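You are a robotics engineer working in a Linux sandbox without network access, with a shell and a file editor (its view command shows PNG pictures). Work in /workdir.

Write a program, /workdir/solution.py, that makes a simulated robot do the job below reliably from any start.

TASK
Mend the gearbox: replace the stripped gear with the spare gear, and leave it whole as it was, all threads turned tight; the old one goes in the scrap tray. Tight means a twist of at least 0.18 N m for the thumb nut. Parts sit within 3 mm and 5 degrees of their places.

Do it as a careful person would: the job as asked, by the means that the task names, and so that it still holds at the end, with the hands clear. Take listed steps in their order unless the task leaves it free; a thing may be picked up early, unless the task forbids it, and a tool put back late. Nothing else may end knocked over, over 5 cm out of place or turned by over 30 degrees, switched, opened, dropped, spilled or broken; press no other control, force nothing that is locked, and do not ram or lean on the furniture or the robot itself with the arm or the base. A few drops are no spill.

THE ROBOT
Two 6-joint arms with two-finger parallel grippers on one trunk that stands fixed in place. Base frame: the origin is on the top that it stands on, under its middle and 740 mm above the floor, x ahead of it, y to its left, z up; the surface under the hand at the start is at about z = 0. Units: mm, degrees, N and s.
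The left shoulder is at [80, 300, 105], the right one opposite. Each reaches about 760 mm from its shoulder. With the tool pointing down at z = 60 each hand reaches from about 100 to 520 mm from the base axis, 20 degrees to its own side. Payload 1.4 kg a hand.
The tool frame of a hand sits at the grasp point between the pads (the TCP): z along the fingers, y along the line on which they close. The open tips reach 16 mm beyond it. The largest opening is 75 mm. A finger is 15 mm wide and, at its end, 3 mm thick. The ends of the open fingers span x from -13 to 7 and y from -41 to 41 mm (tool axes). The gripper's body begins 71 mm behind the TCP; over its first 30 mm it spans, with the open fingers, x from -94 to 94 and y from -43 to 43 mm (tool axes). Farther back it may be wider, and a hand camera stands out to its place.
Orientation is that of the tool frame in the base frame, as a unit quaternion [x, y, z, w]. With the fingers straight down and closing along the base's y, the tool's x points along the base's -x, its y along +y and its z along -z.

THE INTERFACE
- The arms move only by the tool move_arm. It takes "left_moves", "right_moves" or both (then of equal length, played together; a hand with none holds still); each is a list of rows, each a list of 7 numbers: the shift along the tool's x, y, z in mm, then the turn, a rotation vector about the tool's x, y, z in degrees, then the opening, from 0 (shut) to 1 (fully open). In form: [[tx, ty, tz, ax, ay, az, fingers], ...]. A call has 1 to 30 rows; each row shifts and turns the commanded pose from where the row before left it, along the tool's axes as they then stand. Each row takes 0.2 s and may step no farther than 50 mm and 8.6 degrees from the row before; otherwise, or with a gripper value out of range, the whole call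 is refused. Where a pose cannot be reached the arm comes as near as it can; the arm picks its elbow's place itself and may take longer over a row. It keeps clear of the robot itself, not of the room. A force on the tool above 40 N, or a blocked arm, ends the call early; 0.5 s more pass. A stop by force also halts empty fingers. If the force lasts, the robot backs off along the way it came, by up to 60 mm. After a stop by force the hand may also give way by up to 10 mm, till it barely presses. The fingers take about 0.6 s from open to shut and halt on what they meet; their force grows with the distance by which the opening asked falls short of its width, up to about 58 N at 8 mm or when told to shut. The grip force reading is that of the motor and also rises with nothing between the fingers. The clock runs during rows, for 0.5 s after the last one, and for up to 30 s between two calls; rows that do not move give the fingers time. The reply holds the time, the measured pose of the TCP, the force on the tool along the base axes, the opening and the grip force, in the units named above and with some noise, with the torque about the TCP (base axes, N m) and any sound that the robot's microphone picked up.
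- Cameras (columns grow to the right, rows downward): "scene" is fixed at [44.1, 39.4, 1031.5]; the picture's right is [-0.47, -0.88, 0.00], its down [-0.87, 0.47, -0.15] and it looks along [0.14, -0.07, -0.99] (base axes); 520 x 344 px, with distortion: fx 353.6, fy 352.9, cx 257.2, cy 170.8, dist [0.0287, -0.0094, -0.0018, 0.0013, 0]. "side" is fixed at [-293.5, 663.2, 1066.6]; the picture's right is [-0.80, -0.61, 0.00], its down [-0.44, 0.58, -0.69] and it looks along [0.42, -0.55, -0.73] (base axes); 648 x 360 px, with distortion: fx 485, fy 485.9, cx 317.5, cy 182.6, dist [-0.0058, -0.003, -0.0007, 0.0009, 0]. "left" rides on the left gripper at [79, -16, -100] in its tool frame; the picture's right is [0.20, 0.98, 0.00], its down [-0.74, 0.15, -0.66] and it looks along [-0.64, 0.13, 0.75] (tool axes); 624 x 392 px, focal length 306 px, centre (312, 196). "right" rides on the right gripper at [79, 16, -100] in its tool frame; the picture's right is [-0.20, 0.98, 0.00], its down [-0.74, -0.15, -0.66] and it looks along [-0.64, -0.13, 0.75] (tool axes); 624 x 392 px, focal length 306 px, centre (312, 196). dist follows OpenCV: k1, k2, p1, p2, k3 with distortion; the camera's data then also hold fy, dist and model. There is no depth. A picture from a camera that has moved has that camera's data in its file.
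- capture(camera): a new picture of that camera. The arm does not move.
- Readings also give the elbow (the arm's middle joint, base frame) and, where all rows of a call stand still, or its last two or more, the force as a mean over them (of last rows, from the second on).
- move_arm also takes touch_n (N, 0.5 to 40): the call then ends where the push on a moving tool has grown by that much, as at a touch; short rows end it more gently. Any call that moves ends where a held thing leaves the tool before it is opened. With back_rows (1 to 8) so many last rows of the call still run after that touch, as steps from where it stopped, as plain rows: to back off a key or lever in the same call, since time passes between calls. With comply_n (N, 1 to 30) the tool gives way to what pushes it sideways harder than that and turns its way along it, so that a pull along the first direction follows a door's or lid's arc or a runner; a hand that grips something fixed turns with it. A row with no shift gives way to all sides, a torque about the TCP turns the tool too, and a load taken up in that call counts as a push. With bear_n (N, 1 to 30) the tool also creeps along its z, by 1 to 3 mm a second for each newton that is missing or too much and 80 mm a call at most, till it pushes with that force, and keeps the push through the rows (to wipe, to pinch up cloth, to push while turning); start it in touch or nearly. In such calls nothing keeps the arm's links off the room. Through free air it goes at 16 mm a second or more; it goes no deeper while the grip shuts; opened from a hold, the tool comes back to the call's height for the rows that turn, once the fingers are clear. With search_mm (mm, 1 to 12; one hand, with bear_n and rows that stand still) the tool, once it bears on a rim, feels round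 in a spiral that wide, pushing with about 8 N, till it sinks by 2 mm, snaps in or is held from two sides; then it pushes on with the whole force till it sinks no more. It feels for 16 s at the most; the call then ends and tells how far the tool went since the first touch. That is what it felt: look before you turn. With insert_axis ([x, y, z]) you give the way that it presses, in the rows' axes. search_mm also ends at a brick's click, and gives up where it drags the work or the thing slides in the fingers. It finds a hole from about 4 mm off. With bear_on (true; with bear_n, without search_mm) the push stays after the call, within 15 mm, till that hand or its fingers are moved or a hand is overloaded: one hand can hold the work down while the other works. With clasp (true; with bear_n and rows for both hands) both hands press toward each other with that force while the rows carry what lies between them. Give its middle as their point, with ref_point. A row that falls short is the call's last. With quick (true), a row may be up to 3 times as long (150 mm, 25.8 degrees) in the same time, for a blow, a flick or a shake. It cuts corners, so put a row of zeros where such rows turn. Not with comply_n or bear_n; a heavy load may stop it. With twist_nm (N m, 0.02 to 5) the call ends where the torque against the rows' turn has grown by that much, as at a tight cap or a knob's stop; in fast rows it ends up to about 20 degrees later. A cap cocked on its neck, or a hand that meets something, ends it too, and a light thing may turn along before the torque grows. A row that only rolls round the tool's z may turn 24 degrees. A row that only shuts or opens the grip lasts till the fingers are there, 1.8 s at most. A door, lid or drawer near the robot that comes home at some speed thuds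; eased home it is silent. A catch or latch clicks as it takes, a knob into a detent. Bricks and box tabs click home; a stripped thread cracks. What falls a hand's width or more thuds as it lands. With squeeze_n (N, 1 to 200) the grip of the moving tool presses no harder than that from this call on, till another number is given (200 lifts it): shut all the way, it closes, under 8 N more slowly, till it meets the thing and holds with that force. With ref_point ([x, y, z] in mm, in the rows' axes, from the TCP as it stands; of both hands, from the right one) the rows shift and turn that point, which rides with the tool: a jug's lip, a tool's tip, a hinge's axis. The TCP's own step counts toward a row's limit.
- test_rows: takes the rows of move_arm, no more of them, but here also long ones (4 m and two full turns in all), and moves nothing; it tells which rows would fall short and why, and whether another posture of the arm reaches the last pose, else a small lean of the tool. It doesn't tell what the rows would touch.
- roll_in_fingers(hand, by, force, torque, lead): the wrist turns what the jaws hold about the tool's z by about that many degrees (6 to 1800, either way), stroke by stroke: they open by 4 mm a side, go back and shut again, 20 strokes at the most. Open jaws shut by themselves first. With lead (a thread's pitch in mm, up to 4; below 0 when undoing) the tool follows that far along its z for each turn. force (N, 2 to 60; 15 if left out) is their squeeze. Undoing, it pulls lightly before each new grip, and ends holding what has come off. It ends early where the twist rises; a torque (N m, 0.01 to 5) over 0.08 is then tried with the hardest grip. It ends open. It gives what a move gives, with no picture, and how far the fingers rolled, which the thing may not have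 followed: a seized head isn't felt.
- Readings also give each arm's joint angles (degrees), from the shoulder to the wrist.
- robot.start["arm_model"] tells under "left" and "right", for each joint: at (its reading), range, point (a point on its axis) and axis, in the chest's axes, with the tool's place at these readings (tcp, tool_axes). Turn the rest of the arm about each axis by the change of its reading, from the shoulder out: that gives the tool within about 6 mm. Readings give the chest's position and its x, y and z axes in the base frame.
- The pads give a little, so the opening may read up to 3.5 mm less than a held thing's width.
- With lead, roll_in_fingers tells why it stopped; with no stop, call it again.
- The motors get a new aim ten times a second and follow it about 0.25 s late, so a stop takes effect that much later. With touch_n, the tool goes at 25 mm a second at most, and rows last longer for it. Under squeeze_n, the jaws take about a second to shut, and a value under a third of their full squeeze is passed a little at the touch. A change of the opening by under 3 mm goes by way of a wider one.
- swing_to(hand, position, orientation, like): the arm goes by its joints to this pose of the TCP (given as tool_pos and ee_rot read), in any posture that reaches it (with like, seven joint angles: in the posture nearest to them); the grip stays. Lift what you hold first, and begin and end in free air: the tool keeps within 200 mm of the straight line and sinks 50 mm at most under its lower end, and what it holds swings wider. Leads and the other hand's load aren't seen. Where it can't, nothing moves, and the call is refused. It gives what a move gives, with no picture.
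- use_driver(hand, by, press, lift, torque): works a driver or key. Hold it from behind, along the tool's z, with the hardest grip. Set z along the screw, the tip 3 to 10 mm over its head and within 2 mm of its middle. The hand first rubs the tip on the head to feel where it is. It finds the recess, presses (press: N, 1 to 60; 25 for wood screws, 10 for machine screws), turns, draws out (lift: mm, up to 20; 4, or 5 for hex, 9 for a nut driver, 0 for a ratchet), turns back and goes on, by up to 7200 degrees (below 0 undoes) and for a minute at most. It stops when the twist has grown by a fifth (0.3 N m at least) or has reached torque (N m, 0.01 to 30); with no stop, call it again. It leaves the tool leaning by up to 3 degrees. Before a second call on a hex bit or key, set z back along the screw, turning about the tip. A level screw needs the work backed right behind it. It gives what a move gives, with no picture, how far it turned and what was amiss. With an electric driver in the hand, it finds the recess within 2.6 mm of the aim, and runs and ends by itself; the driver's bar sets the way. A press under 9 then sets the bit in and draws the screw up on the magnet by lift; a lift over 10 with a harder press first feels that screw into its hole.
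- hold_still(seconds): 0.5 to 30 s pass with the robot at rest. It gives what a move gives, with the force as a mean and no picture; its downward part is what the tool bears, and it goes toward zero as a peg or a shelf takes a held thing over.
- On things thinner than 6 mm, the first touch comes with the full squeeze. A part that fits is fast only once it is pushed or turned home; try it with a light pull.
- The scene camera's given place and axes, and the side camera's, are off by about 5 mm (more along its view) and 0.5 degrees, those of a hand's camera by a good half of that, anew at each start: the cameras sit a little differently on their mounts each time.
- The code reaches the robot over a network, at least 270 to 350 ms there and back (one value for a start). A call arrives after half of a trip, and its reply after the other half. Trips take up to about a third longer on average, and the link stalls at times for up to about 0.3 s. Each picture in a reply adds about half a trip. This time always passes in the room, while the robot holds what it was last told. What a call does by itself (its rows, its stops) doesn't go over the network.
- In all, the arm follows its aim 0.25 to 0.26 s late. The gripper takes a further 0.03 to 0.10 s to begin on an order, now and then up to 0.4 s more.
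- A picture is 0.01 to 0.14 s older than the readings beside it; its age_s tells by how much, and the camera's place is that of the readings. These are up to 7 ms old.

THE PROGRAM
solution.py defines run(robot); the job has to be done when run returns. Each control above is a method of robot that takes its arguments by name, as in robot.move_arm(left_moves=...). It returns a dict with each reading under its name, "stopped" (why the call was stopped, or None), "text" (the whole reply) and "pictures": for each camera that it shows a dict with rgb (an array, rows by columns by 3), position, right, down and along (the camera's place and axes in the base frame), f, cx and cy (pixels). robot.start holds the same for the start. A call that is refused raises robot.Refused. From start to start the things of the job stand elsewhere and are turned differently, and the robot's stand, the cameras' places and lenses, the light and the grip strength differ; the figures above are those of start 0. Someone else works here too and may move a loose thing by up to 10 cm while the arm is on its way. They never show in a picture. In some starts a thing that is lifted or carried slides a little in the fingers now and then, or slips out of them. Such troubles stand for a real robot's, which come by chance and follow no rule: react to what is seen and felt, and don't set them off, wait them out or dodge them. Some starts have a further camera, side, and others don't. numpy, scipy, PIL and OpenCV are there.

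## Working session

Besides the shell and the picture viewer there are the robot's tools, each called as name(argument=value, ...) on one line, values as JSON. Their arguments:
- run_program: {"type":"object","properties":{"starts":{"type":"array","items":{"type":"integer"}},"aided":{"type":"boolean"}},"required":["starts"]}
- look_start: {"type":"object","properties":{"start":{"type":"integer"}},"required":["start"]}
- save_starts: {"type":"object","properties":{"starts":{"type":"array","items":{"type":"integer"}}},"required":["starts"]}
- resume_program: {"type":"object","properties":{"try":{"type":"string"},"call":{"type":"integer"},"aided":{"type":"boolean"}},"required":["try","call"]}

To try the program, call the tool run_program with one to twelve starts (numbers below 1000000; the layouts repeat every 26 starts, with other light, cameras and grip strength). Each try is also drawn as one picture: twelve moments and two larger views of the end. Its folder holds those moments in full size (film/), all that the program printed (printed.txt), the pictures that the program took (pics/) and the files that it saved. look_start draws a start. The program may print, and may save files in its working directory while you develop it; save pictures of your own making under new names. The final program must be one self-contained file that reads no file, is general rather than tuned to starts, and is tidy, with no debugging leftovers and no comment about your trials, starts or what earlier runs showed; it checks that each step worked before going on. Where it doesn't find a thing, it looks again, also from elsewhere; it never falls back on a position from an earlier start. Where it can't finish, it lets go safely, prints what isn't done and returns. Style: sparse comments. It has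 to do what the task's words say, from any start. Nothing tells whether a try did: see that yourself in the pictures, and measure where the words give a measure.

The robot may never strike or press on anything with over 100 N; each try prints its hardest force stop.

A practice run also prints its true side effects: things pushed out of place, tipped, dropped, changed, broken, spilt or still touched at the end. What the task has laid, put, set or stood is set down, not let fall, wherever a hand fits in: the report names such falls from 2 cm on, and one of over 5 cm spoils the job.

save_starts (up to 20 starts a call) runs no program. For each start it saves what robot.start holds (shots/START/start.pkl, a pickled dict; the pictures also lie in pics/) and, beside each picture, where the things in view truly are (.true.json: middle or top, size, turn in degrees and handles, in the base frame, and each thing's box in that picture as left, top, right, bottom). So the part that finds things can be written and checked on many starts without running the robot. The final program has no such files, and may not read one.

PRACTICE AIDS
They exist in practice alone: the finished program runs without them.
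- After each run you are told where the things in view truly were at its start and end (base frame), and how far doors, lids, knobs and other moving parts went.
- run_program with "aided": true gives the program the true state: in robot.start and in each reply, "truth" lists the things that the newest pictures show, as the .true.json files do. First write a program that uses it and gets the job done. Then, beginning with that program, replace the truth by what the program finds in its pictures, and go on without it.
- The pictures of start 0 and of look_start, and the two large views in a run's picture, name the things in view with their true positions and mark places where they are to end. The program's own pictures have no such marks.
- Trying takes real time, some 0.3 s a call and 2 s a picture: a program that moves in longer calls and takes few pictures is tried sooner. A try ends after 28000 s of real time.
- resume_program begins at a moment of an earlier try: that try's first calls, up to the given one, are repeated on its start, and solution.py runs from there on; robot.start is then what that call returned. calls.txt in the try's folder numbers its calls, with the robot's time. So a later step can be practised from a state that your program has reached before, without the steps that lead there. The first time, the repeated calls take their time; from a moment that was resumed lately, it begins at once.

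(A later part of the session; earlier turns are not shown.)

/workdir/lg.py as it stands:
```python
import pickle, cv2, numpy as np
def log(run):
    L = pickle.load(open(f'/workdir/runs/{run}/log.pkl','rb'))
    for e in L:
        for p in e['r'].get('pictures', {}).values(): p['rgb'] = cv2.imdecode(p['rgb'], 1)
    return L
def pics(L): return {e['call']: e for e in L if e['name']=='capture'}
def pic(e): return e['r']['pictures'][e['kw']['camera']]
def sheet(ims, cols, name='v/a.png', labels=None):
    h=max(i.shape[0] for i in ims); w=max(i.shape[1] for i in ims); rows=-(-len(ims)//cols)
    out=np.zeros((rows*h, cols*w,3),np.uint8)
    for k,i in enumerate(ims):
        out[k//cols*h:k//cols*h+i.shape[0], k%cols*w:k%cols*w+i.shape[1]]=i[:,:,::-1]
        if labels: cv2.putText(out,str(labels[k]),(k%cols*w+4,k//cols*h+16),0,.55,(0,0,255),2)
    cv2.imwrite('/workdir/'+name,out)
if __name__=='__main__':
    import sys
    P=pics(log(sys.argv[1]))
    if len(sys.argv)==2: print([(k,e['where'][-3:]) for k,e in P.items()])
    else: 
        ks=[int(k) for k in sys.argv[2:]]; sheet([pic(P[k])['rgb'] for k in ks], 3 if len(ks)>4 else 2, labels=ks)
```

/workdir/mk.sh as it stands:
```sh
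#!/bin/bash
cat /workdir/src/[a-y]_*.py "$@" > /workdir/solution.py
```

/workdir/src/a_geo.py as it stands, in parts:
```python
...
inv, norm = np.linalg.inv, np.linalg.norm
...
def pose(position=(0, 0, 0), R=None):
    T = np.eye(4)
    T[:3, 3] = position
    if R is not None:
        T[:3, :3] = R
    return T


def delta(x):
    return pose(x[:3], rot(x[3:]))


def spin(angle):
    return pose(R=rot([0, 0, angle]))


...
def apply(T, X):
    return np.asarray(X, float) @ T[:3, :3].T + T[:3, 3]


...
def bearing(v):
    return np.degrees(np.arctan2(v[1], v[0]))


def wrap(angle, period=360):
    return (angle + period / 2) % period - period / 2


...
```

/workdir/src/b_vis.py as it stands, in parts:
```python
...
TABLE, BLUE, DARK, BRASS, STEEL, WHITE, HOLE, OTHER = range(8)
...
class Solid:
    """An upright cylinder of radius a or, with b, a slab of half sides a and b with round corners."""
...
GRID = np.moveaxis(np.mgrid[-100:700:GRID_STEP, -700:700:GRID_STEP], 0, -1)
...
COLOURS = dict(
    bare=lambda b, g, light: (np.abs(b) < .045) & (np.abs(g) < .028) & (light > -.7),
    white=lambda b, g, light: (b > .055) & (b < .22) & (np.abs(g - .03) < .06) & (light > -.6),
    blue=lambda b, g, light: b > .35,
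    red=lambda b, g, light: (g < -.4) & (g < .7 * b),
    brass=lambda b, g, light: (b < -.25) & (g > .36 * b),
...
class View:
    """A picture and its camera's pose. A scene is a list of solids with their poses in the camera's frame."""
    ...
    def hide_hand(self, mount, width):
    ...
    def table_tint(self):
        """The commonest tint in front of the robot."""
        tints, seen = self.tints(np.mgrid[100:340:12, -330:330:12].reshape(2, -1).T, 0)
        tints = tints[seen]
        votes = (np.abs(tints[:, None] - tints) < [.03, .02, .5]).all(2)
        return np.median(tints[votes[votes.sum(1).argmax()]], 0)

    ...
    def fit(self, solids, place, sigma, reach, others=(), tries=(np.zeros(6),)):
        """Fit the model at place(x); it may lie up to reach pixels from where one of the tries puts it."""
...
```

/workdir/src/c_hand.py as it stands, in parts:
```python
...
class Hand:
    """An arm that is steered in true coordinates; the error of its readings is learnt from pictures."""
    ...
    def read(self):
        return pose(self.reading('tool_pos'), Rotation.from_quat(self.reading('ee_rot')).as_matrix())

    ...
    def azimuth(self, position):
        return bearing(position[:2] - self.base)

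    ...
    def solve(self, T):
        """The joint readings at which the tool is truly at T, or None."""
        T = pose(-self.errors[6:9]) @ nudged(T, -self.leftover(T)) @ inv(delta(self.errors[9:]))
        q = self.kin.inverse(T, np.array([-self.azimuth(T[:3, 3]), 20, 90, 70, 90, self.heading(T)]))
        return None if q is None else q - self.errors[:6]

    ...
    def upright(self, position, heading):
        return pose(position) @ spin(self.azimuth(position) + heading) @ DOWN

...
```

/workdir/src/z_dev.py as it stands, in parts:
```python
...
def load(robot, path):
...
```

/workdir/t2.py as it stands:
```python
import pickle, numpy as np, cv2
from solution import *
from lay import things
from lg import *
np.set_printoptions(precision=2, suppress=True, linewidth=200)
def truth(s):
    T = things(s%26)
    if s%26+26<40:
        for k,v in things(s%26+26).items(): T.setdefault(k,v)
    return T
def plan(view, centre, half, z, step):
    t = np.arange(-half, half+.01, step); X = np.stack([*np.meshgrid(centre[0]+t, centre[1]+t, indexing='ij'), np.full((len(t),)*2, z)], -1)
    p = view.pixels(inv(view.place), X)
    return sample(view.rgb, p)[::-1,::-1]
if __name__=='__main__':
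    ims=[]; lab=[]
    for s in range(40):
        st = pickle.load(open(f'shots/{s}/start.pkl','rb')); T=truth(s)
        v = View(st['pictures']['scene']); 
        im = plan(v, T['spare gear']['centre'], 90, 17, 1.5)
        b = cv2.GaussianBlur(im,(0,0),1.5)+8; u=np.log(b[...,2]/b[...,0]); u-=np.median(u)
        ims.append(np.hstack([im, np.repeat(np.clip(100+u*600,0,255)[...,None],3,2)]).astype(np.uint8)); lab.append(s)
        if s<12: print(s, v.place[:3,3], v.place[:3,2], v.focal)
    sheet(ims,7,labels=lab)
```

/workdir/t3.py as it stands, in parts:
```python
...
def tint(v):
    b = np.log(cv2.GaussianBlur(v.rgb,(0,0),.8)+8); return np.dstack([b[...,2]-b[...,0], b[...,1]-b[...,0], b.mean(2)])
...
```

```bash
cd /workdir && cat > t5.py <<'EOF'
from t2 import *
out=[]
for s in range(40):
    st = pickle.load(open(f'shots/{s}/start.pkl','rb')); v=View(st['pictures']['scene']); v.table=v.table_tint(); T=truth(s); c=T['bearing plate']['centre']
    p = cv2.morphologyEx(v.plan('blue',55), cv2.MORPH_CLOSE, np.ones((9,9),np.uint8)); p = cv2.morphologyEx(p, cv2.MORPH_OPEN, np.ones((3, 3), np.uint8))
    for k in cv2.findContours(p, cv2.RETR_EXTERNAL, cv2.CHAIN_APPROX_SIMPLE)[0]:
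        pts=GRID[k[:,0,1],k[:,0,0]].astype(np.float32); ce,(a,b),an=cv2.minAreaRect(pts)
        if norm(np.array(ce)-c[:2])<90 and a*b>500: out.append(f'{s}:{max(a,b):.0f}x{min(a,b):.0f} {cv2.contourArea(pts)/a/b:.2f}')
print(*out,sep=' | ')
EOF
python3 t5.py
```

```text
0:174x70 0.90 | 1:174x68 0.83 | 2:175x72 0.75 | 3:147x76 0.73 | 4:176x78 0.81 | 5:171x66 0.81 | 6:176x77 0.74 | 7:176x68 0.77 | 8:176x76 0.82 | 9:173x68 0.81 | 10:177x76 0.78 | 11:176x76 0.82 | 12:176x76 0.76 | 13:177x72 0.80 | 14:107x66 0.79 | 14:66x61 0.60 | 15:174x71 0.78 | 16:175x81 0.80 | 17:156x68 0.72 | 18:174x78 0.75 | 19:176x70 0.93 | 20:174x72 0.84 | 21:174x75 0.76 | 22:174x72 0.71 | 23:176x72 0.79 | 24:174x68 0.81 | 25:177x75 0.78 | 26:176x72 0.81 | 27:170x68 0.91 | 28:105x66 0.79 | 28:68x61 0.55 | 29:175x69 0.79 | 30:174x68 0.81 | 31:175x74 0.78 | 32:175x69 0.75 | 33:174x76 0.79 | 34:174x68 0.91 | 35:177x76 0.79 | 36:174x68 0.75 | 37:180x74 0.82 | 38:174x78 0.78 | 39:180x75 0.79
```

```bash
cd /workdir && python3 - <<'EOF'
p='src/b_vis.py'; s=open(p).read()
s=s.replace("blue=lambda b, g, light: b > .35,","blue_and_brass=lambda b, g, light: (b > .35) | (b < -.25) & (g > .7 * b),")
open(p,'w').write(s)
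EOF
./mk.sh; sed -i "s/'blue'/'blue_and_brass'/" t5.py t4.py; python3 t5.py; cat > t6.py <<'EOF'
from t2 import *
P=pics(log('010_start0')); ims=[];lab=[]
print([(k,e['where'][-3:][0],e['where'][-2], e.get('held')) for k,e in P.items() if k>130])
EOF
python3 t6.py
```

```text
0:186x70 0.89 | 1:181x68 0.91 | 2:181x72 0.85 | 3:173x76 0.70 | 4:190x78 0.84 | 5:178x66 0.89 | 6:188x78 0.79 | 7:190x68 0.86 | 8:190x76 0.86 | 9:182x68 0.91 | 10:180x76 0.87 | 11:196x76 0.83 | 12:178x78 0.86 | 13:187x72 0.86 | 14:187x66 0.83 | 15:184x71 0.86 | 16:180x82 0.86 | 17:172x68 0.83 | 18:187x78 0.80 | 19:196x70 0.88 | 20:184x72 0.89 | 21:180x75 0.84 | 22:181x72 0.83 | 23:186x72 0.88 | 24:184x68 0.88 | 25:187x75 0.84 | 26:186x72 0.87 | 27:184x68 0.90 | 28:182x68 0.80 | 29:192x69 0.84 | 30:184x68 0.89 | 31:182x74 0.85 | 32:180x69 0.88 | 33:178x78 0.88 | 34:188x68 0.89 | 35:189x77 0.84 | 36:174x68 0.89 | 37:198x74 0.85 | 38:176x82 0.86 | 39:192x75 0.84
[(133, 'g', 'sight', 1), (135, 'run', 'put_down', 1), (138, 'run', 'put_down', None), (140, 'run', 'put_down', None), (142, 'g', 'sight', None), (145, 'g', 'sight', None), (147, 'g', 'sight', 2), (149, 'g', 'sight', 2), (151, 'run', 'put_down', 2), (154, 'run', 'put_down', None), (156, 'run', 'put_down', None), (158, 'g', 'sight', None), (160, 'g', 'sight', None), (162, 'g', 'sight', None), (164, 'g', 'sight', None), (171, 'g', 'sight', None), (176, 'g', 'sight', 3), (178, 'g', 'sight', 3), (180, '<module>', 'run', 3), (184, '<module>', 'run', None), (186, 'g', 'sight', None), (188, 'g', 'sight', None), (190, 'g', 'sight', None), (192, 'run', 'fetch', None), (194, 'run', 'fetch', None), (197, 'run', 'fetch', None), (200, 'run', 'fetch', 4), (202, 'run', 'fetch', 4), (204, 'g', 'sight', 4)]
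```

```bash
cd /workdir && cat > t6.py <<'EOF'
from t2 import *
P=pics(log('010_start0')); ims=[];lab=[]
for k in (180,184,178,156,140,135):
    e=P[k]; v=View(pic(e), e['tool']@e['mount']); v.hide_hand(e['mount'], e['width'])
    if k==180: v.table=np.median(v.tint[10:60,20:120].reshape(-1,3),0); tb=v.table
    v.table=tb; im=pic(e)['rgb'].copy(); d=np.moveaxis(v.tint-v.table,-1,0)
    cl=np.zeros_like(im)
    for c,col in (('bare',(90,90,90)),('white',(255,255,255)),('blue_and_brass',(0,0,255)),('red',(255,0,0)),('brass',(255,255,0)),('brown',(140,80,0))): cl[COLOURS[c](*d)]=col
    ims+=[im,cl]; lab+=[k,'']
    if k==180: print(d[:,150:200:10,300:340:10].reshape(3,-1).T.mean(0))
sheet([cv2.resize(i,None,fx=.75,fy=.75,interpolation=cv2.INTER_AREA) for i in ims],4,labels=lab)
EOF
python3 t6.py
```

```text
[-0.48 -0.29 -1.53]
```

View /workdir/v/a.png

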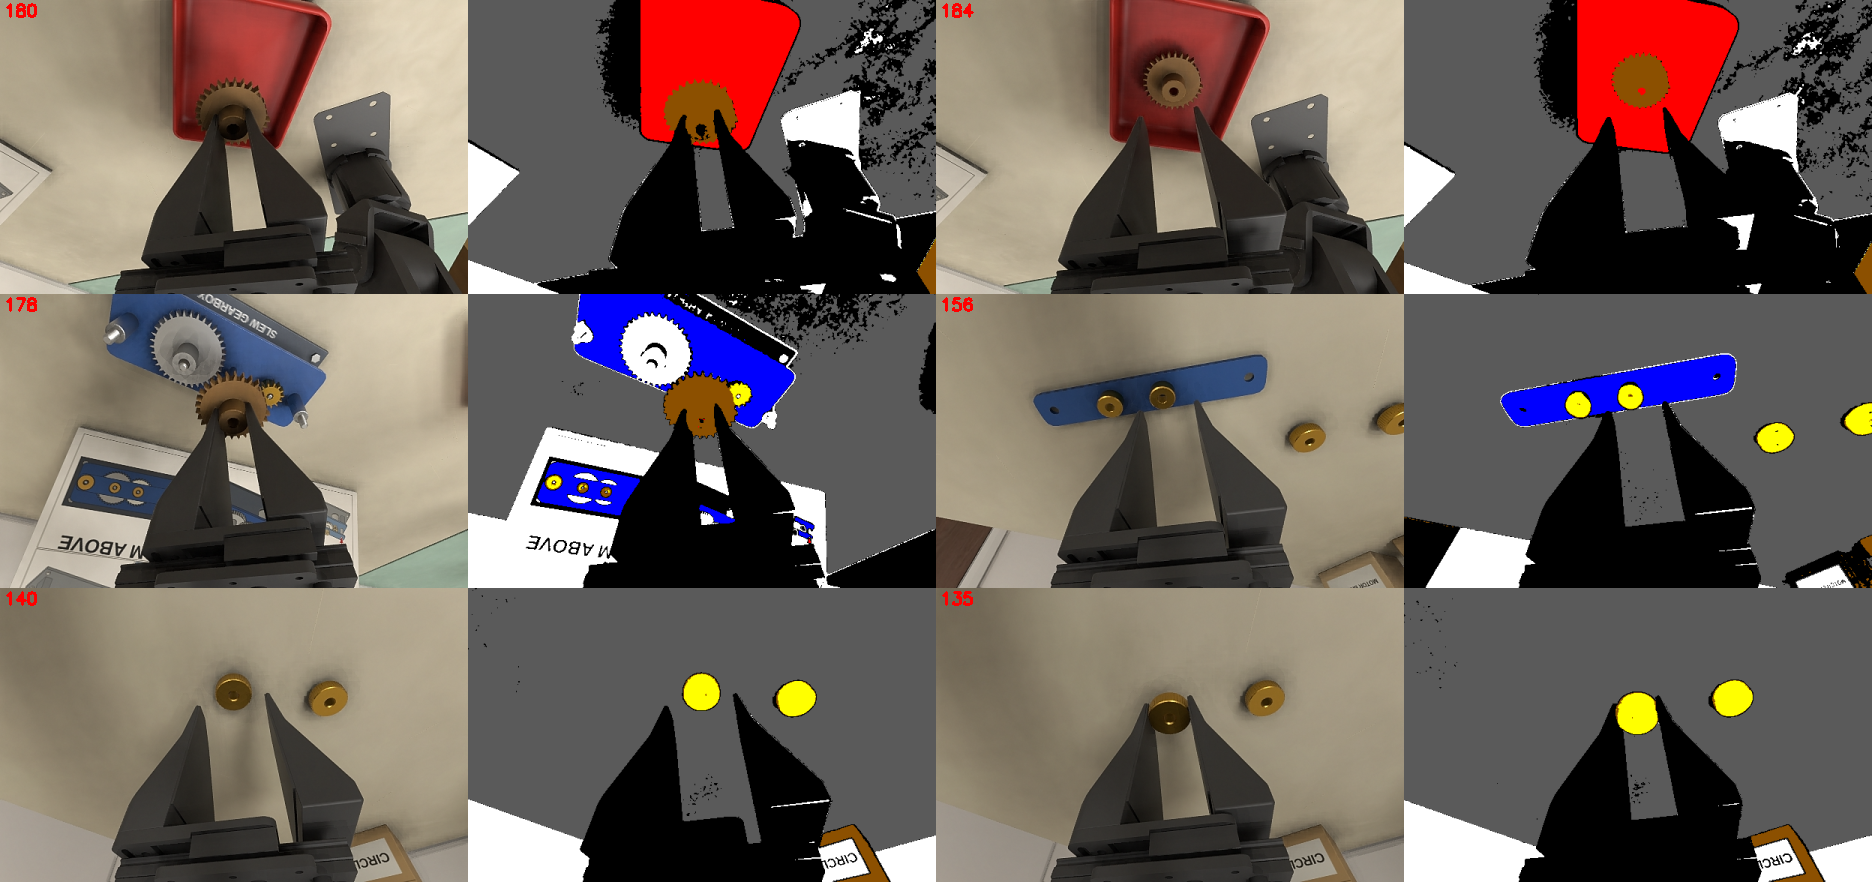

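```bash
cd /workdir && cat > t1.py <<'EOF'
from t2 import *
class R: start = pickle.load(open('shots/2/start.pkl','rb'))
h = Hand(R, 'right')
for r in (200,250,300,340,370,395,420,450):
    print(r, [np.round([h.solve(h.upright(np.r_[h.base+[r,0],z],hd))[3] for z in (20,105,125,135,145)],0) for hd in (0,110)])
seen=set()
for s in range(26):
    T=truth(s); c=T['bearing plate']['centre']; B = pose([*c[:2],0])@spin(T['bearing plate']['yaw']); base=np.array([60,300*np.sign(c[1])])
    if tuple(c) in seen: continue
    seen.add(tuple(c)); h=Hand(R,'left' if c[1]>0 else 'right')
    print(s,[round(norm(apply(B,[x,0,0])[:2]-base)) for x in (-72,-10.75,72)], 'cross', round(wrap(bearing(B[:2,0])+90-h.azimuth(B[:3,3]))))
for s in (1,4,7,8,11,12):
    P=pics(log(f'013_start{s}')); ks=[k for k,e in P.items() if e['kw']['camera'] in('left','right')]; T=truth(s)['scrap tray']
    for k in ks[-2:]:
        e=P[k]; v=View(pic(e), e['tool']@e['mount']); v.hide_hand(e['mount'], e['width']); E=pose([*T['centre'][:2],0])@spin(T['yaw']); o=[]
        for dims in ((60,50,10),(60,50,7),(60.5,50.5,12)):
            m=v.fit([Solid(BRASS,0,28,0,*dims)], lambda x: inv(v.place)@E@delta(x), [15,15,5,.5,.5,5], 30); o.append(f'{m.share:.2f} {m.count}')
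        print(s,k,o,m.x[:3])
EOF
python3 t1.py
```

```text
200 [array([51., 71., 76., 78., 80.]), array([53., 74., 78., 81., 83.])]
250 [array([52., 71., 76., 78., 80.]), array([51., 71., 76., 78., 80.])]
300 [array([55., 73., 78., 80., 82.]), array([51., 71., 75., 78., 80.])]
340 [array([58., 76., 81., 84., 86.]), array([53., 72., 77., 79., 81.])]
370 [array([62., 80., 85., 88., 91.]), array([56., 74., 79., 81., 83.])]
395 [array([66., 85., 91., 94., 97.]), array([58., 76., 81., 83., 86.])]Traceback (most recent call last):
  File "/workdir/t1.py", line 5, in <module>
    print(r, [np.round([h.solve(h.upright(np.r_[h.base+[r,0],z],hd))[3] for z in (20,105,125,135,145)],0) for hd in (0,110)])
                        ~~~~~~~~~~~~~~~~~~~~~~~~~~~~~~~~~~~~~~~~~~~~^^^
TypeError: 'NoneType' object is not subscriptable
```

```bash
cd /workdir && sed -i 's/for r in (200,250,300,340,370,395,420,450):/for r in ():/' t1.py && python3 t1.py
```

```text
0 [322, 280, 238] cross -37
1 [300, 308, 337] cross 15
2 [350, 323, 302] cross -20
4 [290, 243, 193] cross -44
5 [310, 300, 306] cross -2
7 [360, 314, 261] cross -44
8 [393, 351, 305] cross -38
11 [302, 280, 270] cross -13
17 [257, 278, 323] cross 28
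1 18 ['0.98 158', '0.94 147', '0.93 154'] [-3.32 -0.65  0.66]
1 20 ['0.96 134', '0.94 128', '0.93 134'] [-1.73 -0.62  1.24]
4 19 ['0.73 103', '0.70 97', '0.66 97'] [-7.45  0.97  4.41]
4 21 ['0.78 104', '0.80 104', '0.76 104'] [-5.98  2.53  3.87]
7 18 ['0.79 116', '0.77 111', '0.76 115'] [-4.72  3.55 -1.29]
7 20 ['0.80 122', '0.80 119', '0.78 122'] [-8.34  5.9  -3.33]
8 18 ['0.99 156', '0.91 139', '0.99 158'] [-6.28 -2.89  0.06]
8 20 ['0.97 157', '0.91 143', '0.99 164'] [-8.48 -2.5  -0.31]
11 19 ['0.72 111', '0.68 102', '0.74 116'] [-1.03  0.89 -0.46]
11 21 ['0.75 120', '0.75 117', '0.73 119'] [-0.43 -0.24  0.75]
12 18 ['0.88 129', '0.87 124', '0.88 132'] [-8.78  8.16 -4.85]
12 20 ['0.96 155', '0.98 154', '0.95 158'] [-9.54  8.99 -6.23]
```

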